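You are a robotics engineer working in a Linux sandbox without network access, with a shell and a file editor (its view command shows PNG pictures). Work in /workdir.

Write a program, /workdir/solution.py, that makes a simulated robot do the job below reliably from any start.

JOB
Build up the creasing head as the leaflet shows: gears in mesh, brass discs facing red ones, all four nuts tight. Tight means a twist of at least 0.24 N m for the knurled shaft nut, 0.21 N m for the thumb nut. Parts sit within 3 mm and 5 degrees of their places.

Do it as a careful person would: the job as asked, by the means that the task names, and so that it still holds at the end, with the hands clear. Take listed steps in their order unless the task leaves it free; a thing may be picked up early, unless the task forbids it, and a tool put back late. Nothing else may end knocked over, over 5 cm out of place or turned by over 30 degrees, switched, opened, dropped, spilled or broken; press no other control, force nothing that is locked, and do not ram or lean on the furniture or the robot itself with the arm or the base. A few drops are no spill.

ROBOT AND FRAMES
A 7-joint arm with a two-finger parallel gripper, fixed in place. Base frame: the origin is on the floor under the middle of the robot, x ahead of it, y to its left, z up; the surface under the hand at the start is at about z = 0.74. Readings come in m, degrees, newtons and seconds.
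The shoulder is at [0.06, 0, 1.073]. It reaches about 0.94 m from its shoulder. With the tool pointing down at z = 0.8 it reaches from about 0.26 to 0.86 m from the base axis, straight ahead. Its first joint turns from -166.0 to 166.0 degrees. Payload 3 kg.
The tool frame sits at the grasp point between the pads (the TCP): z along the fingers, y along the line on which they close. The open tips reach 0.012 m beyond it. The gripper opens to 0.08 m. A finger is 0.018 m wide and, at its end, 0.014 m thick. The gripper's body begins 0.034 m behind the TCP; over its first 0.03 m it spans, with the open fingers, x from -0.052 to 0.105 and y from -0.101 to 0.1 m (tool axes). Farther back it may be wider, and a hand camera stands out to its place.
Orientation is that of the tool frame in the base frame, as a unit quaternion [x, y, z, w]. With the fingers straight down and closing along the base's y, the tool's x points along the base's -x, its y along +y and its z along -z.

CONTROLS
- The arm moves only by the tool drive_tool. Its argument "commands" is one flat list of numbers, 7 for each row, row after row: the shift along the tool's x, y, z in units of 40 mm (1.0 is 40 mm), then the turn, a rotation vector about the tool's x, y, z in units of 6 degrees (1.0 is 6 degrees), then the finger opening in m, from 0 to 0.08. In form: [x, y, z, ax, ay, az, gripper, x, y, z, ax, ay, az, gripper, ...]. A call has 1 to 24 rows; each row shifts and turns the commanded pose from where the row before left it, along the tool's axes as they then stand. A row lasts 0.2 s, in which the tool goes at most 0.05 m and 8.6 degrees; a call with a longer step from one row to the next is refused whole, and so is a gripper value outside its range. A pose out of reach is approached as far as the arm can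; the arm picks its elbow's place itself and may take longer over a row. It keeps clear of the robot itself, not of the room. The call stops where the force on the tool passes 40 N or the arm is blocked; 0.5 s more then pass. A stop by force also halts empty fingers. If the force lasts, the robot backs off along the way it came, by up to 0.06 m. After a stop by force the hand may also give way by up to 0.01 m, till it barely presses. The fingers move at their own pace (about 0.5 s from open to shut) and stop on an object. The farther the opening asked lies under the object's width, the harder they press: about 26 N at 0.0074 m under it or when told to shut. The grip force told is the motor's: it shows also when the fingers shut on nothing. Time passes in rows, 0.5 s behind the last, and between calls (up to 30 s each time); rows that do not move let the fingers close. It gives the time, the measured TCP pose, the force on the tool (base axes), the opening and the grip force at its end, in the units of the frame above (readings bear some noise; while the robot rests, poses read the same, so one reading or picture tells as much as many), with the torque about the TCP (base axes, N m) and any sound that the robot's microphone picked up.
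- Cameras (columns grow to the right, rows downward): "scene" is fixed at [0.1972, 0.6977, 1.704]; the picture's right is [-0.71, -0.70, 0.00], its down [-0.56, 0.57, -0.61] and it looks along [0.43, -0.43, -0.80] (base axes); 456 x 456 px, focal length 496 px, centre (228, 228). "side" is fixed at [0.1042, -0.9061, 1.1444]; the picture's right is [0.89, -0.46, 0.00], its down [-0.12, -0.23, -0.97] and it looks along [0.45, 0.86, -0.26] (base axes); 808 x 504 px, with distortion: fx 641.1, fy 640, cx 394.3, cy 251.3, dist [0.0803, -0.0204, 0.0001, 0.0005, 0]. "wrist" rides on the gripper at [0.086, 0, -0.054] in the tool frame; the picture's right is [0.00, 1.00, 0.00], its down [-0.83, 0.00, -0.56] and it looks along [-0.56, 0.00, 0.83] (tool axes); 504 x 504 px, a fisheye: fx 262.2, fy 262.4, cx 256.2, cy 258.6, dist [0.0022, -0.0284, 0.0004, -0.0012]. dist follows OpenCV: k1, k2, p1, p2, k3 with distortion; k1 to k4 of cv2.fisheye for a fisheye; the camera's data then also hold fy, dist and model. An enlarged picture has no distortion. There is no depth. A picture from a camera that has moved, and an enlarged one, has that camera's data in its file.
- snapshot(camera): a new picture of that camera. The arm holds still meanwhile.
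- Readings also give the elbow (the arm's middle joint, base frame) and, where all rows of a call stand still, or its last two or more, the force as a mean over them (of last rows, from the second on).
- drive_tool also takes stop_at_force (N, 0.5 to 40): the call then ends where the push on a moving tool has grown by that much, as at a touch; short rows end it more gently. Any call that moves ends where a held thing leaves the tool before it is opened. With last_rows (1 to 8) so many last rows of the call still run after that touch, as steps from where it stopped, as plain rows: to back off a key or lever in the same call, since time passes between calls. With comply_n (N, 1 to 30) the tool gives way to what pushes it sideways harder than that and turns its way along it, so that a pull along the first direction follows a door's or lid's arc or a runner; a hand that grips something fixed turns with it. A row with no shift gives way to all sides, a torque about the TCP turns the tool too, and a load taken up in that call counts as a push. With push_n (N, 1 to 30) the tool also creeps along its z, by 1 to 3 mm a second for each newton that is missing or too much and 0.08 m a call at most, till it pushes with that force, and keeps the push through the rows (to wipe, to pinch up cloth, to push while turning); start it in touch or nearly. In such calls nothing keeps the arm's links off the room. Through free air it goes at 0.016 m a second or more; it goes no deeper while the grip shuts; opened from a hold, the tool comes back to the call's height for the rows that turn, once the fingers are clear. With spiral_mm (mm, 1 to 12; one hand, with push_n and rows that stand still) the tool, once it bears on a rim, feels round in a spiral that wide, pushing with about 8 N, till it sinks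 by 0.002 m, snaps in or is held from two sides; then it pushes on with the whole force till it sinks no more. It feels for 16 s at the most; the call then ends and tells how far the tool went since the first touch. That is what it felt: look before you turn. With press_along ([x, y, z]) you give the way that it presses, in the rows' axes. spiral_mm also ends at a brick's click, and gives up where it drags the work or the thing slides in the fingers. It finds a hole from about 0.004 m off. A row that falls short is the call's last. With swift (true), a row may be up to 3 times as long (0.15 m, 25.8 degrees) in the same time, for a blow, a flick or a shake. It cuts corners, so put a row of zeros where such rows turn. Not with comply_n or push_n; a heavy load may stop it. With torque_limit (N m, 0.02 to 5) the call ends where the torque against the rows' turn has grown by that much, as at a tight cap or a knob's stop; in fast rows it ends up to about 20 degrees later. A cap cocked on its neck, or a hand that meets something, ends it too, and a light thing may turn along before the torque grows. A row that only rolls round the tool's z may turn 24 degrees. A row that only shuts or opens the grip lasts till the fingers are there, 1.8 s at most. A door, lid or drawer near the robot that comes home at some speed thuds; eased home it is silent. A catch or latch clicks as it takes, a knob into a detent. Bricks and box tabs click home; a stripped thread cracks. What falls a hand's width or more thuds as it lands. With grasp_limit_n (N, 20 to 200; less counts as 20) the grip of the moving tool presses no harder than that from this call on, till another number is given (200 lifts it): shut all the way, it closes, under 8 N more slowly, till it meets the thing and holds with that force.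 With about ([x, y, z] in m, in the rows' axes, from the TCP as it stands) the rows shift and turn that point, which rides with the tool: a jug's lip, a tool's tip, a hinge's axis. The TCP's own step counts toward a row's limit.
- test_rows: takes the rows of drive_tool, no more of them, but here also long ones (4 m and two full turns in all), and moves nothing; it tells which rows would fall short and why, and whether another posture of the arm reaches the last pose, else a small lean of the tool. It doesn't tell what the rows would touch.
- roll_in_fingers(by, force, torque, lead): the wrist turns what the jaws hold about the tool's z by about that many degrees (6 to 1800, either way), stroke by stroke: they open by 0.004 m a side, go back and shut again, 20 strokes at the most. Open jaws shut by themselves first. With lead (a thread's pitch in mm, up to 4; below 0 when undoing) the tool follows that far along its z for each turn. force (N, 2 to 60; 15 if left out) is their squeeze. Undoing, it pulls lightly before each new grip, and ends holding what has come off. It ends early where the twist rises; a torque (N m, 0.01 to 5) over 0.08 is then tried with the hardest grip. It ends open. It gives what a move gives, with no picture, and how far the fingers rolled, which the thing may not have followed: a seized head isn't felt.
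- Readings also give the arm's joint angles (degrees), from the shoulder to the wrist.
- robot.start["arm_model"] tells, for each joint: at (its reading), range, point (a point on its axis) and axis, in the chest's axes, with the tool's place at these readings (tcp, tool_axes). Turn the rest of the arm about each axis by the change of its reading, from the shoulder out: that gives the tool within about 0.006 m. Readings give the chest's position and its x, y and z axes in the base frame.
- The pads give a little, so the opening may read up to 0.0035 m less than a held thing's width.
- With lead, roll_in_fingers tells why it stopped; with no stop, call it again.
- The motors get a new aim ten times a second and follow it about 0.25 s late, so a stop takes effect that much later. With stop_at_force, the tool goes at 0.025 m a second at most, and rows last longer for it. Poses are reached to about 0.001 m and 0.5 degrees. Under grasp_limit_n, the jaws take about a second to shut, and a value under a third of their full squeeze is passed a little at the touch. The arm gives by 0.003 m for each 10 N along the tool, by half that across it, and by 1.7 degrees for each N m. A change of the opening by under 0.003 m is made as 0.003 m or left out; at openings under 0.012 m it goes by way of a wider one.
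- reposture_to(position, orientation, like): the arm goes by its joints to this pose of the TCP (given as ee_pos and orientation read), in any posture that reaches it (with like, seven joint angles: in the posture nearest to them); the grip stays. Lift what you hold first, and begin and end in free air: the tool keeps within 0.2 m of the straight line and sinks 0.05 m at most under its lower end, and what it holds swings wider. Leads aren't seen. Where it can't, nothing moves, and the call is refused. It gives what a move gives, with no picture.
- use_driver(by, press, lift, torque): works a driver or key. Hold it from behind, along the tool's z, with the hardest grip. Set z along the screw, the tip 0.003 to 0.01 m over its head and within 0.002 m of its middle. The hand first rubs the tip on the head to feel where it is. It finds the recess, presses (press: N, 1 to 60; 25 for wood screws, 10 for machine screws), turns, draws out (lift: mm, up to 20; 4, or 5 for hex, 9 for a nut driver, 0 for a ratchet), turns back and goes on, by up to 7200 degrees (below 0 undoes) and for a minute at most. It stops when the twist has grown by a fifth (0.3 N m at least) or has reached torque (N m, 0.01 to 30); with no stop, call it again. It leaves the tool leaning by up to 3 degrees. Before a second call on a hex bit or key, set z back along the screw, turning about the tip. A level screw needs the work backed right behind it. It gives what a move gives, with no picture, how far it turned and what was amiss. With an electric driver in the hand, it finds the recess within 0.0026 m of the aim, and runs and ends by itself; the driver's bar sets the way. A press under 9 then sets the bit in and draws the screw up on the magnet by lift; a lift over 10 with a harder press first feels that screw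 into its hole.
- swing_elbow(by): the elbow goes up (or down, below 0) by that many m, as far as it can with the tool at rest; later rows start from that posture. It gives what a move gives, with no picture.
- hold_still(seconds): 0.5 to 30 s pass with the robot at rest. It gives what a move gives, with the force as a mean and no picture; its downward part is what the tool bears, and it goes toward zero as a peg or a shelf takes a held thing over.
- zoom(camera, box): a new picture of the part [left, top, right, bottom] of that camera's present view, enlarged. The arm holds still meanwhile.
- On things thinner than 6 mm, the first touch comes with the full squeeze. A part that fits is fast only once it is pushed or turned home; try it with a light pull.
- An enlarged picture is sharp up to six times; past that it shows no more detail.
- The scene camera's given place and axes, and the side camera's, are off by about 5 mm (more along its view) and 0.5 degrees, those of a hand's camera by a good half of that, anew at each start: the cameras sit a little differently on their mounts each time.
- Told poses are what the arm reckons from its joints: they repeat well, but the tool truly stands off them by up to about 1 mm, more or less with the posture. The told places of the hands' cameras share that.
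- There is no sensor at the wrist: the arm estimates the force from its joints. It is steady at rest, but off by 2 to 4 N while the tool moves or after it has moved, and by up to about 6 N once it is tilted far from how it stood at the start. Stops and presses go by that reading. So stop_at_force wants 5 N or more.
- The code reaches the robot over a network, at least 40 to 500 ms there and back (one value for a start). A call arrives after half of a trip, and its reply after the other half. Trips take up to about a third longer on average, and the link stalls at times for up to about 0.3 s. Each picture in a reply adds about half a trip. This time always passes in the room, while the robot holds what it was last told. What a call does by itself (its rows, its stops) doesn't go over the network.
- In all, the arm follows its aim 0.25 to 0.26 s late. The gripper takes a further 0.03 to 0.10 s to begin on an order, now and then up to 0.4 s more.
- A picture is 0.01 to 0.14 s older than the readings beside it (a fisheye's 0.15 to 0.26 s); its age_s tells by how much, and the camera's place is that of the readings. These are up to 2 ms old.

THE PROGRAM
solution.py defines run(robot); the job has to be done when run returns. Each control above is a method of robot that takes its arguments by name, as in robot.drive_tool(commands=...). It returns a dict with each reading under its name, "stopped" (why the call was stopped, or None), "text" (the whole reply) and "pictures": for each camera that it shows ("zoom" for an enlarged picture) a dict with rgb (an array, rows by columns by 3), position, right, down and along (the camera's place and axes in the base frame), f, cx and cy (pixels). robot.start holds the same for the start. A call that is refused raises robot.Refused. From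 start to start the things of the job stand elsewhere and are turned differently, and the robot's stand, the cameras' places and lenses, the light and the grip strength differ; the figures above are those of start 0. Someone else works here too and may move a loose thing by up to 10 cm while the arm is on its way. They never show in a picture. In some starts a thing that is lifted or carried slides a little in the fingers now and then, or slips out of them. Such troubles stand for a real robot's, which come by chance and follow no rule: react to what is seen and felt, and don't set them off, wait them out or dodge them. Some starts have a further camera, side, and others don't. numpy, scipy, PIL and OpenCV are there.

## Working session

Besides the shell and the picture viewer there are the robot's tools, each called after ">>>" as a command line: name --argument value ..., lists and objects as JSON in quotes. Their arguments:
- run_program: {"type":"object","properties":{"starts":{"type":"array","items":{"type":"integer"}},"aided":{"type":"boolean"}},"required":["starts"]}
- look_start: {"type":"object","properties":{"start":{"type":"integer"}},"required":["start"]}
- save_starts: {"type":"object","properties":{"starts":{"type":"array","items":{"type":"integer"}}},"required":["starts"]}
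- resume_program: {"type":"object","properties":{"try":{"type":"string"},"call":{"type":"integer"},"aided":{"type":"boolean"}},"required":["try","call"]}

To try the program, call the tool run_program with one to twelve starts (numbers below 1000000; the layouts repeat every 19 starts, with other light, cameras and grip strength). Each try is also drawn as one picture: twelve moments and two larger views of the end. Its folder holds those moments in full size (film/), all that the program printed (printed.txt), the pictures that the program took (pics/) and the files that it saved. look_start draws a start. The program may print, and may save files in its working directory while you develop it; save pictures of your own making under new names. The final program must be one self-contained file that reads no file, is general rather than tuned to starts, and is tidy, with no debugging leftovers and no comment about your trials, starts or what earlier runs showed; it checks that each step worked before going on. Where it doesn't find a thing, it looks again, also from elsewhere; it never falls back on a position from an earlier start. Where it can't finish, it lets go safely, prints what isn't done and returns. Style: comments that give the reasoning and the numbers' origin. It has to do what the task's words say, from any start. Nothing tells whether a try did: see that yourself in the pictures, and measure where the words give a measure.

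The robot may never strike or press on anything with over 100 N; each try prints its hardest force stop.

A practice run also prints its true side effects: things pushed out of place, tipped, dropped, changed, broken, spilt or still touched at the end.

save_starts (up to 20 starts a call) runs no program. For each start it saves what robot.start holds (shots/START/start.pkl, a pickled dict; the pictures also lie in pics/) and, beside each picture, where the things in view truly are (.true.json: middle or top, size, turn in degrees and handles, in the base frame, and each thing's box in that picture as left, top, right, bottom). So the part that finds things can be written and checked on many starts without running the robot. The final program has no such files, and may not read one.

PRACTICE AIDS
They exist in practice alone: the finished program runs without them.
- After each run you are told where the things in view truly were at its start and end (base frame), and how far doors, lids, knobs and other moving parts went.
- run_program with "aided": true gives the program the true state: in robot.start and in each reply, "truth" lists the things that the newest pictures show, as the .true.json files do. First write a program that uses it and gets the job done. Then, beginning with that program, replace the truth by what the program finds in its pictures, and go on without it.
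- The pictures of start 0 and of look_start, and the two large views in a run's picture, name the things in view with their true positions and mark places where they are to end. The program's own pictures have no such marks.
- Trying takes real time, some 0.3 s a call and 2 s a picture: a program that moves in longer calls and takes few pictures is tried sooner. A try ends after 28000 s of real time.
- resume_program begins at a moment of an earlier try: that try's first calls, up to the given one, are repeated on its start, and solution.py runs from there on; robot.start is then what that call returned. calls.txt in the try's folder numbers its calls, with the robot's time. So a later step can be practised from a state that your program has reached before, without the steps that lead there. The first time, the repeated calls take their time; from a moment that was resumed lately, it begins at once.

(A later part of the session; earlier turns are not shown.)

>>> run_program --starts '[0,1,2,3,4,5]'

```text
start 0: the program ran to its end; ended at 25 s after 16 calls; force stops 0; side effects: none; picture: runs/005_start0/film.png
truly, at the start (base frame, m): drive gear middle [0.447, 0.356, 0.746], turned 47.0 degrees; short blue spacer middle [0.628, -0.256, 0.746], turned -30.0 degrees; brass creasing disc middle [0.493, 0.491, 0.747], turned -161.0 degrees; long yellow spacer middle [0.598, -0.153, 0.754], turned -48.0 degrees; brass creasing disc middle [0.633, 0.392, 0.747], turned -79.0 degrees; medium green spacer middle [0.56, -0.229, 0.75], turned -115.0 degrees; brass creasing disc middle [0.645, 0.288, 0.747], turned 107.0 degrees; drive gear middle [0.584, 0.173, 0.746], turned 38.0 degrees; short blue spacer middle [0.793, -0.018, 0.746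], turned -140.0 degrees; red grooved disc middle [0.737, 0.089, 0.747], turned -109.0 degrees; long yellow spacer middle [0.685, -0.099, 0.754], turned 12.0 degrees; red grooved disc middle [0.873, 0.054, 0.747], turned -152.0 degrees; medium green spacer middle [0.734, 0.386, 0.75], turned -113.0 degrees; red grooved disc middle [0.843, -0.097, 0.747], turned 29.0 degrees; bridge bar middle [0.471, 0.045, 0.746], turned -4.0 degrees; knurled shaft nut middle [0.81, -0.331, 0.747], turned 18.0 degrees
truly, at the end (base frame, m): drive gear middle [0.447, 0.356, 0.746], turned 47.0 degrees; short blue spacer middle [0.628, -0.256, 0.746], turned -30.0 degrees; brass creasing disc middle [0.493, 0.491, 0.747], turned -161.0 degrees; long yellow spacer middle [0.598, -0.153, 0.754], turned -48.0 degrees; brass creasing disc middle [0.633, 0.392, 0.747], turned -79.0 degrees; medium green spacer middle [0.56, -0.229, 0.75], turned -115.0 degrees; brass creasing disc middle [0.645, 0.288, 0.747], turned 107.0 degrees; drive gear middle [0.584, 0.173, 0.746], turned 38.0 degrees; short blue spacer middle [0.793, -0.018, 0.746], turned -140.0 degrees; red grooved disc middle [0.737, 0.089, 0.747], turned -109.0 degrees; long yellow spacer middle [0.685, -0.099, 0.754], turned 12.0 degrees; red grooved disc middle [0.873, 0.054, 0.747], turned -152.0 degrees; medium green spacer middle [0.734, 0.386, 0.75], turned -113.0 degrees; red grooved disc middle [0.843, -0.097, 0.747], turned 29.0 degrees; bridge bar middle [0.471, 0.045, 0.746], turned -4.0 degrees; knurled shaft nut middle [0.81, -0.331, 0.747], turned 18.0 degrees
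[0.66599123 0.04959366 0.        ] 0.020006100773922494

start 1: the program ran to its end; ended at 24 s after 16 calls; force stops 0; side effects: none; picture: runs/005_start1/film.png
truly, at the start (base frame, m): drive gear middle [0.739, 0.246, 0.746], turned 169.0 degrees; short blue spacer middle [0.683, -0.176, 0.746], turned -97.0 degrees; brass creasing disc middle [0.784, 0.119, 0.747], turned -132.0 degrees; long yellow spacer middle [0.841, -0.032, 0.754], turned -84.0 degrees; brass creasing disc middle [0.575, 0.298, 0.747], turned -147.0 degrees; medium green spacer middle [0.809, 0.044, 0.75], turned 171.0 degrees; brass creasing disc middle [0.614, 0.128, 0.747], turned -146.0 degrees; drive gear middle [0.51, 0.154, 0.746], turned -99.0 degrees; short blue spacer middle [0.799, -0.19, 0.746], turned 101.0 degrees; red grooved disc middle [0.863, -0.226, 0.747], turned -85.0 degrees; long yellow spacer middle [0.543, 0.465, 0.754], turned -124.0 degrees; red grooved disc middle [0.459, -0.287, 0.747], turned -21.0 degrees; medium green spacer middle [0.741, 0.38, 0.75], turned 135.0 degrees; red grooved disc middle [0.571, -0.076, 0.747], turned 51.0 degrees; bridge bar middle [0.488, 0.036, 0.746], turned -173.0 degrees; knurled shaft nut middle [0.401, -0.133, 0.747], turned -40.0 degrees
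truly, at the end (base frame, m): drive gear middle [0.739, 0.246, 0.746], turned 169.0 degrees; short blue spacer middle [0.683, -0.176, 0.746], turned -97.0 degrees; brass creasing disc middle [0.784, 0.119, 0.747], turned -132.0 degrees; long yellow spacer middle [0.841, -0.032, 0.754], turned -84.0 degrees; brass creasing disc middle [0.575, 0.298, 0.747], turned -147.0 degrees; medium green spacer middle [0.809, 0.044, 0.75], turned 171.0 degrees; brass creasing disc middle [0.614, 0.128, 0.747], turned -146.0 degrees; drive gear middle [0.51, 0.154, 0.746], turned -99.0 degrees; short blue spacer middle [0.799, -0.19, 0.746], turned 101.0 degrees; red grooved disc middle [0.863, -0.226, 0.747], turned -85.0 degrees; long yellow spacer middle [0.543, 0.465, 0.754], turned -124.0 degrees; red grooved disc middle [0.459, -0.287, 0.747], turned -21.0 degrees; medium green spacer middle [0.741, 0.38, 0.75], turned 135.0 degrees; red grooved disc middle [0.571, -0.076, 0.747], turned 51.0 degrees; bridge bar middle [0.488, 0.036, 0.746], turned -173.0 degrees; knurled shaft nut middle [0.401, -0.133, 0.747], turned -40.0 degrees
[ 0.70990828 -0.00356046  0.        ] 0.5605186495572564

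start 2: the program ran to its end; ended at 27 s after 16 calls; force stops 0; side effects: none; picture: runs/005_start2/film.png
truly, at the start (base frame, m): drive gear middle [0.453, 0.247, 0.746], turned -174.0 degrees; short blue spacer middle [0.82, -0.321, 0.746], turned 29.0 degrees; brass creasing disc middle [0.753, -0.176, 0.747], turned 118.0 degrees; long yellow spacer middle [0.582, -0.234, 0.754], turned 172.0 degrees; brass creasing disc middle [0.642, 0.121, 0.747], turned 115.0 degrees; medium green spacer middle [0.741, -0.533, 0.75], turned 77.0 degrees; brass creasing disc middle [0.385, 0.154, 0.747], turned -23.0 degrees; drive gear middle [0.502, -0.031, 0.746], turned 147.0 degrees; short blue spacer middle [0.456, -0.29, 0.746], turned -96.0 degrees; red grooved disc middle [0.551, -0.336, 0.747], turned -133.0 degrees; long yellow spacer middle [0.779, -0.009, 0.754], turned 36.0 degrees; red grooved disc middle [0.663, -0.509, 0.747], turned 125.0 degrees; medium green spacer middle [0.559, 0.134, 0.75], turned -85.0 degrees; red grooved disc middle [0.41, -0.629, 0.747], turned 157.0 degrees; bridge bar middle [0.442, -0.175, 0.746], turned -27.0 degrees; knurled shaft nut middle [0.846, -0.243, 0.747], turned 174.0 degrees
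truly, at the end (base frame, m): drive gear middle [0.453, 0.247, 0.746], turned -174.0 degrees; short blue spacer middle [0.82, -0.321, 0.746], turned 29.0 degrees; brass creasing disc middle [0.753, -0.176, 0.747], turned 118.0 degrees; long yellow spacer middle [0.582, -0.234, 0.754], turned 172.0 degrees; brass creasing disc middle [0.642, 0.121, 0.747], turned 115.0 degrees; medium green spacer middle [0.741, -0.533, 0.75], turned 77.0 degrees; brass creasing disc middle [0.385, 0.154, 0.747], turned -23.0 degrees; drive gear middle [0.502, -0.031, 0.746], turned 147.0 degrees; short blue spacer middle [0.456, -0.29, 0.746], turned -96.0 degrees; red grooved disc middle [0.551, -0.336, 0.747], turned -133.0 degrees; long yellow spacer middle [0.779, -0.009, 0.754], turned 36.0 degrees; red grooved disc middle [0.663, -0.509, 0.747], turned 125.0 degrees; medium green spacer middle [0.559, 0.134, 0.75], turned -85.0 degrees; red grooved disc middle [0.41, -0.629, 0.747], turned 157.0 degrees; bridge bar middle [0.442, -0.175, 0.746], turned -27.0 degrees; knurled shaft nut middle [0.846, -0.243, 0.747], turned 174.0 degrees
[ 0.65906846 -0.20130918  0.        ] 0.019359357118202004

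start 3: the program ran to its end; ended at 27 s after 16 calls; force stops 0; side effects: none; picture: runs/005_start3/film.png
truly, at the start (base frame, m): drive gear middle [0.538, 0.327, 0.746], turned -125.0 degrees; short blue spacer middle [0.867, -0.227, 0.746], turned 5.0 degrees; brass creasing disc middle [0.711, 0.327, 0.747], turned -129.0 degrees; long yellow spacer middle [0.594, -0.087, 0.754], turned 65.0 degrees; brass creasing disc middle [0.552, 0.226, 0.747], turned -8.0 degrees; medium green spacer middle [0.623, -0.303, 0.75], turned -132.0 degrees; brass creasing disc middle [0.502, 0.547, 0.747], turned 66.0 degrees; drive gear middle [0.545, 0.462, 0.746], turned 26.0 degrees; short blue spacer middle [0.551, 0.136, 0.746], turned 34.0 degrees; red grooved disc middle [0.56, 0.057, 0.747], turned -174.0 degrees; long yellow spacer middle [0.746, 0.072, 0.754], turned -163.0 degrees; red grooved disc middle [0.839, 0.078, 0.747], turned -73.0 degrees; medium green spacer middle [0.646, 0.596, 0.75], turned -78.0 degrees; red grooved disc middle [0.416, -0.116, 0.747], turned -6.0 degrees; bridge bar middle [0.451, 0.037, 0.746], turned 79.0 degrees; knurled shaft nut middle [0.657, -0.17, 0.747], turned 110.0 degrees
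truly, at the end (base frame, m): drive gear middle [0.538, 0.327, 0.746], turned -125.0 degrees; short blue spacer middle [0.867, -0.227, 0.746], turned 5.0 degrees; brass creasing disc middle [0.711, 0.327, 0.747], turned -129.0 degrees; long yellow spacer middle [0.594, -0.087, 0.754], turned 65.0 degrees; brass creasing disc middle [0.552, 0.226, 0.747], turned -8.0 degrees; medium green spacer middle [0.623, -0.303, 0.75], turned -132.0 degrees; brass creasing disc middle [0.502, 0.547, 0.747], turned 66.0 degrees; drive gear middle [0.545, 0.462, 0.746], turned 26.0 degrees; short blue spacer middle [0.551, 0.136, 0.746], turned 34.0 degrees; red grooved disc middle [0.56, 0.057, 0.747], turned -174.0 degrees; long yellow spacer middle [0.746, 0.072, 0.754], turned -163.0 degrees; red grooved disc middle [0.839, 0.078, 0.747], turned -73.0 degrees; medium green spacer middle [0.646, 0.596, 0.75], turned -78.0 degrees; red grooved disc middle [0.416, -0.116, 0.747], turned -6.0 degrees; bridge bar middle [0.451, 0.037, 0.746], turned 79.0 degrees; knurled shaft nut middle [0.657, -0.17, 0.747], turned 110.0 degrees
[0.65722377 0.14921684 0.        ] -0.4019112980101065

start 4: the program ran to its end; ended at 24 s after 16 calls; force stops 0; side effects: none; picture: runs/005_start4/film.png
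truly, at the start (base frame, m): drive gear middle [0.521, 0.318, 0.746], turned -94.0 degrees; short blue spacer middle [0.54, -0.305, 0.746], turned -95.0 degrees; brass creasing disc middle [0.64, 0.444, 0.747], turned 157.0 degrees; long yellow spacer middle [0.593, 0.055, 0.754], turned -169.0 degrees; brass creasing disc middle [0.722, 0.289, 0.747], turned 168.0 degrees; medium green spacer middle [0.387, -0.347, 0.75], turned 96.0 degrees; brass creasing disc middle [0.61, 0.322, 0.747], turned -121.0 degrees; drive gear middle [0.379, 0.326, 0.746], turned -79.0 degrees; short blue spacer middle [0.777, -0.069, 0.746], turned 10.0 degrees; red grooved disc middle [0.821, -0.247, 0.747], turned 96.0 degrees; long yellow spacer middle [0.751, 0.367, 0.754], turned 4.0 degrees; red grooved disc middle [0.398, -0.217, 0.747], turned 56.0 degrees; medium green spacer middle [0.712, 0.476, 0.75], turned -109.0 degrees; red grooved disc middle [0.687, -0.305, 0.747], turned -81.0 degrees; bridge bar middle [0.521, 0.064, 0.746], turned 97.0 degrees; knurled shaft nut middle [0.728, -0.003, 0.747], turned 171.0 degrees
truly, at the end (base frame, m): drive gear middle [0.521, 0.318, 0.746], turned -94.0 degrees; short blue spacer middle [0.54, -0.305, 0.746], turned -95.0 degrees; brass creasing disc middle [0.64, 0.444, 0.747], turned 157.0 degrees; long yellow spacer middle [0.593, 0.055, 0.754], turned -169.0 degrees; brass creasing disc middle [0.722, 0.289, 0.747], turned 168.0 degrees; medium green spacer middle [0.387, -0.347, 0.75], turned 96.0 degrees; brass creasing disc middle [0.61, 0.322, 0.747], turned -121.0 degrees; drive gear middle [0.379, 0.326, 0.746], turned -79.0 degrees; short blue spacer middle [0.777, -0.069, 0.746], turned 10.0 degrees;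 red grooved disc middle [0.821, -0.247, 0.747], turned 96.0 degrees; long yellow spacer middle [0.751, 0.367, 0.754], turned 4.0 degrees; red grooved disc middle [0.398, -0.217, 0.747], turned 56.0 degrees; medium green spacer middle [0.712, 0.476, 0.75], turned -109.0 degrees; red grooved disc middle [0.687, -0.305, 0.747], turned -81.0 degrees; bridge bar middle [0.521, 0.064, 0.746], turned 97.0 degrees; knurled shaft nut middle [0.728, -0.003, 0.747], turned 171.0 degrees
[0.65292131 0.06551461 0.        ] 0.0005953859851683774

start 5: the program ran to its end; ended at 23 s after 16 calls; force stops 0; side effects: none; picture: runs/005_start5/film.png
truly, at the start (base frame, m): drive gear middle [0.496, 0.221, 0.746], turned -43.0 degrees; short blue spacer middle [0.613, -0.273, 0.746], turned -51.0 degrees; brass creasing disc middle [0.729, 0.385, 0.747], turned 44.0 degrees; long yellow spacer middle [0.474, 0.133, 0.754], turned 111.0 degrees; brass creasing disc middle [0.621, 0.453, 0.747], turned 81.0 degrees; medium green spacer middle [0.498, 0.053, 0.75], turned 121.0 degrees; brass creasing disc middle [0.524, 0.507, 0.747], turned -155.0 degrees; drive gear middle [0.638, 0.26, 0.746], turned -83.0 degrees; short blue spacer middle [0.747, -0.034, 0.746], turned 87.0 degrees; red grooved disc middle [0.717, -0.272, 0.747], turned 138.0 degrees; long yellow spacer middle [0.797, 0.195, 0.754], turned -75.0 degrees; red grooved disc middle [0.557, -0.39, 0.747], turned 142.0 degrees; medium green spacer middle [0.716, 0.488, 0.75], turned -176.0 degrees; red grooved disc middle [0.659, -0.126, 0.747], turned 12.0 degrees; bridge bar middle [0.639, 0.093, 0.746], turned -93.0 degrees; knurled shaft nut middle [0.895, -0.209, 0.747], turned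 -88.0 degrees
truly, at the end (base frame, m): drive gear middle [0.496, 0.221, 0.746], turned -43.0 degrees; short blue spacer middle [0.613, -0.273, 0.746], turned -51.0 degrees; brass creasing disc middle [0.729, 0.385, 0.747], turned 44.0 degrees; long yellow spacer middle [0.474, 0.133, 0.754], turned 111.0 degrees; brass creasing disc middle [0.621, 0.453, 0.747], turned 81.0 degrees; medium green spacer middle [0.498, 0.053, 0.75], turned 121.0 degrees; brass creasing disc middle [0.524, 0.507, 0.747], turned -155.0 degrees; drive gear middle [0.638, 0.26, 0.746], turned -83.0 degrees; short blue spacer middle [0.747, -0.034, 0.746], turned 87.0 degrees; red grooved disc middle [0.717, -0.272, 0.747], turned 138.0 degrees; long yellow spacer middle [0.797, 0.195, 0.754], turned -75.0 degrees; red grooved disc middle [0.557, -0.39, 0.747], turned 142.0 degrees; medium green spacer middle [0.716, 0.488, 0.75], turned -176.0 degrees; red grooved disc middle [0.659, -0.126, 0.747], turned 12.0 degrees; bridge bar middle [0.639, 0.093, 0.746], turned -93.0 degrees; knurled shaft nut middle [0.895, -0.209, 0.747], turned -88.0 degrees
[0.70841407 0.09536074 0.        ] -0.3239274134432815
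```

```bash
cd /workdir; ls runs; cat runs/005*/trace.txt | cut -c1-260
```

```text
002_start9
003_start0
004_start0
005_start0
005_start1
005_start2
005_start3
005_start4
005_start5
1 [2] drive_tool {'commands': 5} 2.7 [0.5262, -0.2101, 1.0801] [-0.001, 1.0, -0.001, 0.001] [-0.1, -0.5, -0.6] [0.14, -0.2, -0.08] 0.08 0.1 [-7.5, -6.9, -16.2, 124.9, -2.3, 61.6, -22.7] None {}
2 [5] snapshot {'camera': 'wrist'}
3 [8] drive_tool {'commands': 6} 6.1 [0.5264, 0.0485, 1.0803] [-0.001, 1.0, -0.001, 0.001] [0.0, -1.1, 1.4] [0.26, -0.22, 0.07] 0.08 0.0 [4.4, -13.9, 1.5, 132.6, 0.3, 61.1, 5.6] None {}
4 [11] snapshot {'camera': 'wrist'}
5 [13] drive_tool {'commands': 6} 8.7 [0.5265, 0.3091, 1.0798] [-0.001, 1.0, -0.002, 0.001] [-0.3, -1.7, 1.4] [0.22, -0.14, 0.11] 0.08 0.1 [16.2, 1.8, 17.6, 115.1, -0.9, 63.2, 34.1] None {}
6 [15] snapshot {'camera': 'wrist'}
7 [18] drive_tool {'commands': 11} 12.9 [0.666, 0.0495, 0.9993] [0.676, 0.737, -0.001, 0.002] [-0.1, -2.4, -0.8] [0.26, -0.23, 0.02] 0.08 0.0 [4.1, 14.3, 0.6, 110.7, -0.4, 55.0, 90.0] None {}
8 [21] snapshot {'camera': 'wrist'}
9 [23] drive_tool {'commands': 11} 16.6 [0.6661, 0.0504, 0.9994] [-0.003, 1.0, -0.001, 0.001] [-0.1, -2.4, -0.5] [0.29, -0.06, 0.03] 0.08 0.0 [-3.5, 14.4, 8.8, 110.7, -2.8, 55.0, 6.3] None {}
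10 [26] snapshot {'camera': 'wrist'}
11 [28] zoom {'camera': 'wrist', 'box': [155, 167, 356, 187]}
12 [30] drive_tool {'commands': 11} 20.6 [0.6658, 0.0502, 1.0002] [0.71, -0.705, 0.0, 0.001] [0.5, -2.8, 0.0] [0.43, -0.26, -0.05] 0.08 0.1 [-11.9, 15.0, 17.8, 110.4, -5.6, 55.6, -81.9] None {}
13 [33] snapshot {'camera': 'wrist'}
14 [35] drive_tool {'commands': 11} 24.3 [0.6659, 0.0493, 0.9995] [1.0, 0.002, 0.002, 0.001] [0.2, -1.2, -0.2] [0.21, -0.01, -0.03] 0.08 0.0 [-21.1, 15.9, 27.5, 110.7, -9.0, 55.3, -169.5] None {}
15 [38] snapshot {'camera': 'wrist'}
16 [39] zoom {'camera': 'wrist', 'box': [154, 168, 355, 188]}
1 [2] drive_tool {'commands': 6} 2.3 [0.5672, 0.2551, 1.0802] [-0.003, 1.0, -0.001, -0.001] [-0.7, 0.4, 0.4] [-0.01, -0.06, 0.04] 0.08 0.1 [17.6, 3.2, 9.3, 113.2, -0.6, 63.8, 26.8] None {}
2 [5] snapshot {'camera': 'wrist'}
3 [7] drive_tool {'commands': 6} 5.0 [0.5697, -0.0058, 1.0797] [-0.003, 1.0, 0.002, 0.001] [-0.6, 1.8, -0.4] [-0.17, -0.03, -0.05] 0.08 0.0 [4.3, -6.8, -4.8, 125.2, -0.4, 61.5, -0.8] None {}
4 [10] snapshot {'camera': 'wrist'}
5 [12] drive_tool {'commands': 6} 7.6 [0.5716, -0.2653, 1.0795] [-0.003, 1.0, 0.002, 0.0] [-0.9, 1.6, 1.2] [-0.27, -0.08, 0.07] 0.08 0.0 [-9.1, 4.8, -18.9, 111.5, 2.0, 64.0, -29.2] None {}
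6 [14] snapshot {'camera': 'wrist'}
7 [17] drive_tool {'commands': 11} 11.2 [0.7102, -0.0042, 1.0001] [0.674, 0.738, -0.002, 0.0] [-0.8, -0.1, 0.5] [-0.07, -0.01, 0.04] 0.08 0.2 [11.4, 22.0, -13.2, 99.9, 5.5, 59.0, 81.0] None {}
8 [20] snapshot {'camera': 'wrist'}
9 [23] drive_tool {'commands': 11} 15.1 [0.7104, -0.0041, 0.9996] [-0.007, 1.0, 0.001, 0.0] [-1.4, 0.0, 0.5] [-0.05, -0.19, -0.08] 0.08 0.0 [1.1, 21.4, -1.7, 100.1, 0.8, 58.5, -1.6] None {}
10 [26] snapshot {'camera': 'wrist'}
11 [28] zoom {'camera': 'wrist', 'box': [155, 167, 356, 188]}
12 [31] drive_tool {'commands': 11} 19.2 [0.7101, -0.003, 0.9996] [0.711, -0.703, 0.001, -0.001] [-1.0, 1.0, -0.1] [-0.17, -0.04, 0.05] 0.08 0.0 [-9.4, 21.5, 10.3, 100.5, -4.5, 58.2, -88.1] None {}
13 [35] snapshot {'camera': 'wrist'}
14 [38] drive_tool {'commands': 11} 22.9 [0.7098, -0.0033, 0.9995] [1.0, 0.005, 0.002, -0.001] [0.1, 0.5, 0.1] [-0.07, 0.0, 0.08] 0.08 0.1 [-18.5, 22.4, 20.5, 100.4, -8.9, 58.6, -175.3] None {}
15 [40] snapshot {'camera': 'wrist'}
16 [42] zoom {'camera': 'wrist', 'box': [155, 168, 356, 189]}
1 [2] drive_tool {'commands': 5} 2.3 [0.5189, 0.0587, 1.0799] [0.0, 1.0, -0.001, -0.002] [0.5, -0.4, -0.5] [0.02, 0.08, -0.05] 0.08 0.1 [-7.2, -15.3, 13.7, 133.6, 4.0, 61.5, 4.1] None {}
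2 [5] snapshot {'camera': 'wrist'}
3 [7] drive_tool {'commands': 6} 5.8 [0.5193, -0.201, 1.0804] [-0.001, 1.0, 0.0, -0.001] [0.8, -0.9, -2.5] [0.08, 0.05, 0.03] 0.08 0.0 [-18.7, -8.2, -4.7, 126.6, -0.8, 61.7, -23.1] None {}
4 [10] snapshot {'camera': 'wrist'}
5 [12] drive_tool {'commands': 6} 8.6 [0.5194, -0.4609, 1.0804] [-0.001, 1.0, 0.003, -0.001] [-0.5, -1.6, -0.9] [0.09, -0.01, 0.02] 0.08 0.1 [-31.5, 18.5, -15.8, 93.1, 5.4, 69.4, -48.6] None {}
6 [15] snapshot {'camera': 'wrist'}
7 [18] drive_tool {'commands': 11} 13.1 [0.6587, -0.2026, 0.9993] [0.676, 0.737, 0.0, 0.001] [-0.1, -0.6, -1.0] [-0.01, 0.13, -0.04] 0.08 0.0 [-4.8, 18.8, -15.3, 104.9, 5.8, 57.0, 62.7] None {}
8 [21] snapshot {'camera': 'wrist'}
9 [23] drive_tool {'commands': 11} 17.0 [0.6591, -0.2018, 0.9997] [-0.002, 1.0, 0.001, -0.001] [0.0, 0.3, -0.5] [0.04, -0.1, -0.09] 0.08 0.1 [-14.2, 18.4, -4.9, 104.7, 1.9, 57.1, -20.1] None {}
10 [25] snapshot {'camera': 'wrist'}
11 [27] zoom {'camera': 'wrist', 'box': [155, 168, 356, 188]}
12 [31] drive_tool {'commands': 11} 22.1 [0.6594, -0.2013, 0.9998] [-0.706, 0.708, -0.001, 0.002] [-0.3, -1.8, -1.2] [0.26, -0.02, -0.01] 0.08 0.0 [-23.9, 18.3, 5.8, 104.9, -2.0, 56.7, -107.2] None {}
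13 [33] snapshot {'camera': 'wrist'}
14 [36] drive_tool {'commands': 11} 25.9 [0.6592, -0.2018, 1.0005] [1.0, 0.003, 0.0, 0.0] [-0.1, -0.7, -1.7] [0.05, 0.12, -0.02] 0.08 0.0 [-33.8, 19.0, 16.7, 104.7, -6.3, 57.3, -194.8] None {}
15 [38] snapshot {'camera': 'wrist'}
16 [41] zoom {'camera': 'wrist', 'box': [155, 167, 355, 188]}
1 [2] drive_tool {'commands': 4} 2.0 [0.5147, -0.1098, 1.0798] [0.004, 1.0, 0.002, -0.001] [1.3, -0.5, -1.4] [0.17, 0.33, -0.02] 0.08 0.0 [-2.6, -14.1, -10.4, 132.7, -2.7, 61.5, -10.9] None {}
2 [5] snapshot {'camera': 'wrist'}
3 [7] drive_tool {'commands': 6} 5.0 [0.5169, 0.1512, 1.0806] [0.004, 1.0, 0.0, 0.001] [0.7, -0.9, -0.4] [0.08, 0.08, -0.14] 0.08 0.0 [9.6, -11.9, 8.3, 130.4, 1.9, 61.3, 17.3] None {}
4 [10] snapshot {'camera': 'wrist'}
5 [12] drive_tool {'commands': 6} 8.1 [0.519, 0.4102, 1.0797] [0.004, 1.0, -0.001, 0.001] [1.5, -0.3, -0.6] [-0.17, 0.35, -0.09] 0.08 0.0 [22.1, 12.1, 21.4, 102.5, -5.0, 66.3, 45.6] None {}
6 [15] snapshot {'camera': 'wrist'}
7 [18] drive_tool {'commands': 11} 12.2 [0.6577, 0.1493, 1.0004] [0.679, 0.734, 0.001, -0.001] [1.4, -0.9, -0.5] [0.11, 0.22, -0.03] 0.08 0.0 [11.1, 15.6, 3.1, 108.7, -0.7, 55.7, 99.9] None {}
8 [21] snapshot {'camera': 'wrist'}
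9 [25] drive_tool {'commands': 11} 16.3 [0.6575, 0.1488, 1.0001] [0.003, 1.0, -0.001, -0.002] [0.5, 0.0, -1.2] [-0.09, 0.28, -0.14] 0.08 0.1 [3.1, 15.9, 11.7, 108.6, -3.9, 56.1, 16.9] None {}
10 [28] snapshot {'camera': 'wrist'}
11 [31] zoom {'camera': 'wrist', 'box': [156, 169, 356, 189]}
12 [35] drive_tool {'commands': 11} 20.9 [0.6572, 0.1493, 1.0002] [0.707, -0.707, 0.0, 0.0] [0.8, 0.0, -0.4] [0.17, 0.21, -0.05] 0.08 0.0 [-5.9, 16.5, 21.5, 108.8, -7.2, 56.0, -71.2] None {}
13 [39] snapshot {'camera': 'wrist'}
14 [42] drive_tool {'commands': 11} 25.0 [0.6572, 0.149, 0.9998] [1.0, -0.003, 0.002, 0.001] [0.8, -0.6, -0.7] [0.06, 0.2, -0.23] 0.08 0.0 [-15.7, 18.0, 32.2, 108.8, -11.6, 56.2, -158.0] None {}
15 [46] snapshot {'camera': 'wrist'}
16 [48] zoom {'camera': 'wrist', 'box': [155, 169, 355, 189]}
1 [2] drive_tool {'commands': 4} 1.8 [0.5126, -0.1942, 1.0798] [-0.001, 1.0, 0.001, -0.001] [0.8, -0.2, 0.2] [0.04, 0.13, -0.07] 0.08 0.0 [-15.6, -9.7, -7.3, 128.2, -1.4, 61.6, -22.2] None {}
2 [5] snapshot {'camera': 'wrist'}
3 [6] drive_tool {'commands': 6} 4.3 [0.5128, 0.0658, 1.0796] [0.0, 1.0, -0.001, 0.0] [0.0, 0.2, 0.9] [-0.02, 0.06, -0.03] 0.08 0.1 [-2.8, -16.1, 10.4, 134.7, 3.2, 61.2, 5.7] None {}
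4 [9] snapshot {'camera': 'wrist'}
5 [12] drive_tool {'commands': 6} 7.5 [0.5129, 0.3245, 1.0793] [0.0, 1.0, 0.001, 0.001] [-0.2, -0.2, -0.1] [0.18, 0.04, -0.04] 0.08 0.1 [8.8, 1.4, 27.0, 115.8, -0.7, 62.9, 36.1] None {}
6 [15] snapshot {'camera': 'wrist'}
7 [18] drive_tool {'commands': 11} 11.7 [0.6522, 0.0656, 0.9995] [0.676, 0.737, -0.001, 0.0] [0.7, -0.2, -0.3] [0.16, 0.15, -0.08] 0.08 0.0 [-2.7, 12.5, 9.5, 113.4, -2.6, 54.4, 93.1] None {}
8 [21] snapshot {'camera': 'wrist'}
9 [24] drive_tool {'commands': 11} 15.3 [0.6531, 0.0654, 0.9996] [0.0, 1.0, -0.001, 0.0] [1.1, 0.5, 0.0] [-0.03, 0.18, 0.08] 0.08 0.1 [-9.3, 13.0, 16.5, 113.3, -4.6, 54.4, 9.4] None {}
10 [27] snapshot {'camera': 'wrist'}
11 [29] zoom {'camera': 'wrist', 'box': [155, 168, 356, 188]}
12 [33] drive_tool {'commands': 11} 19.1 [0.6526, 0.0659, 0.9998] [0.708, -0.706, -0.001, 0.002] [0.0, 0.4, -0.2] [-0.02, -0.04, -0.04] 0.08 0.1 [-20.2, 14.0, 28.1, 113.1, -8.0, 54.9, -78.4] None {}
13 [35] snapshot {'camera': 'wrist'}
14 [39] drive_tool {'commands': 11} 22.6 [0.653, 0.0659, 0.9996] [1.0, 0.001, 0.0, 0.001] [1.3, -0.1, 0.4] [-0.05, 0.09, -0.08] 0.08 0.2 [-29.0, 15.5, 37.5, 113.1, -11.6, 55.1, -165.9] None {}
15 [42] snapshot {'camera': 'wrist'}
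16 [44] zoom {'camera': 'wrist', 'box': [154, 168, 356, 188]}
1 [3] drive_tool {'commands': 6} 2.2 [0.57, 0.3561, 1.0799] [0.0, 1.0, -0.001, -0.002] [-0.9, -0.6, 0.8] [-0.1, -0.09, 0.13] 0.08 0.1 [47.4, 13.0, -13.6, 100.6, 3.3, 67.0, 32.8] None {}
2 [5] snapshot {'camera': 'wrist'}
3 [7] drive_tool {'commands': 6} 4.8 [0.568, 0.0961, 1.0802] [0.003, 1.0, 0.002, 0.001] [1.0, 1.6, 0.6] [-0.1, 0.26, 0.14] 0.08 0.0 [33.9, -6.2, -22.6, 123.9, -2.5, 61.7, 13.0] None {}
4 [10] snapshot {'camera': 'wrist'}
5 [12] drive_tool {'commands': 6} 7.2 [0.5667, -0.164, 1.0795] [0.003, 1.0, 0.003, 0.0] [0.0, 0.8, 0.3] [-0.12, 0.13, 0.17] 0.08 0.0 [24.4, -3.9, -41.7, 120.7, -2.6, 62.3, -15.7] None {}
6 [15] snapshot {'camera': 'wrist'}
7 [17] drive_tool {'commands': 11} 10.7 [0.7081, 0.0951, 1.0001] [0.681, 0.732, 0.001, -0.001] [0.1, 0.6, 0.8] [-0.23, 0.04, 0.06] 0.08 0.1 [38.9, 26.5, -35.6, 98.4, 17.5, 60.8, 83.4] None {}
8 [21] snapshot {'camera': 'wrist'}
9 [23] drive_tool {'commands': 11} 14.2 [0.7081, 0.095, 0.9998] [0.004, 1.0, -0.001, -0.003] [-0.4, 0.5, -0.1] [-0.05, 0.22, 0.09] 0.08 0.0 [26.8, 23.7, -21.2, 98.4, 9.6, 59.9, 2.8] None {}
10 [26] snapshot {'camera': 'wrist'}
11 [28] zoom {'camera': 'wrist', 'box': [156, 168, 357, 189]}
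12 [32] drive_tool {'commands': 11} 18.0 [0.7085, 0.0959, 0.9998] [-0.707, 0.707, -0.001, 0.001] [0.1, 0.1, 0.4] [0.0, 0.05, 0.17] 0.08 0.1 [16.6, 22.5, -9.3, 98.9, 4.1, 58.9, -84.1] None {}
13 [36] snapshot {'camera': 'wrist'}
14 [38] drive_tool {'commands': 11} 21.5 [0.7084, 0.0957, 1.0] [1.0, -0.002, 0.0, 0.001] [0.3, 0.9, 0.1] [-0.1, 0.01, 0.08] 0.08 0.0 [7.3, 22.2, 1.3, 98.8, -0.6, 59.0, -171.0] None {}
15 [41] snapshot {'camera': 'wrist'}
16 [43] zoom {'camera': 'wrist', 'box': [155, 167, 356, 187]}
```

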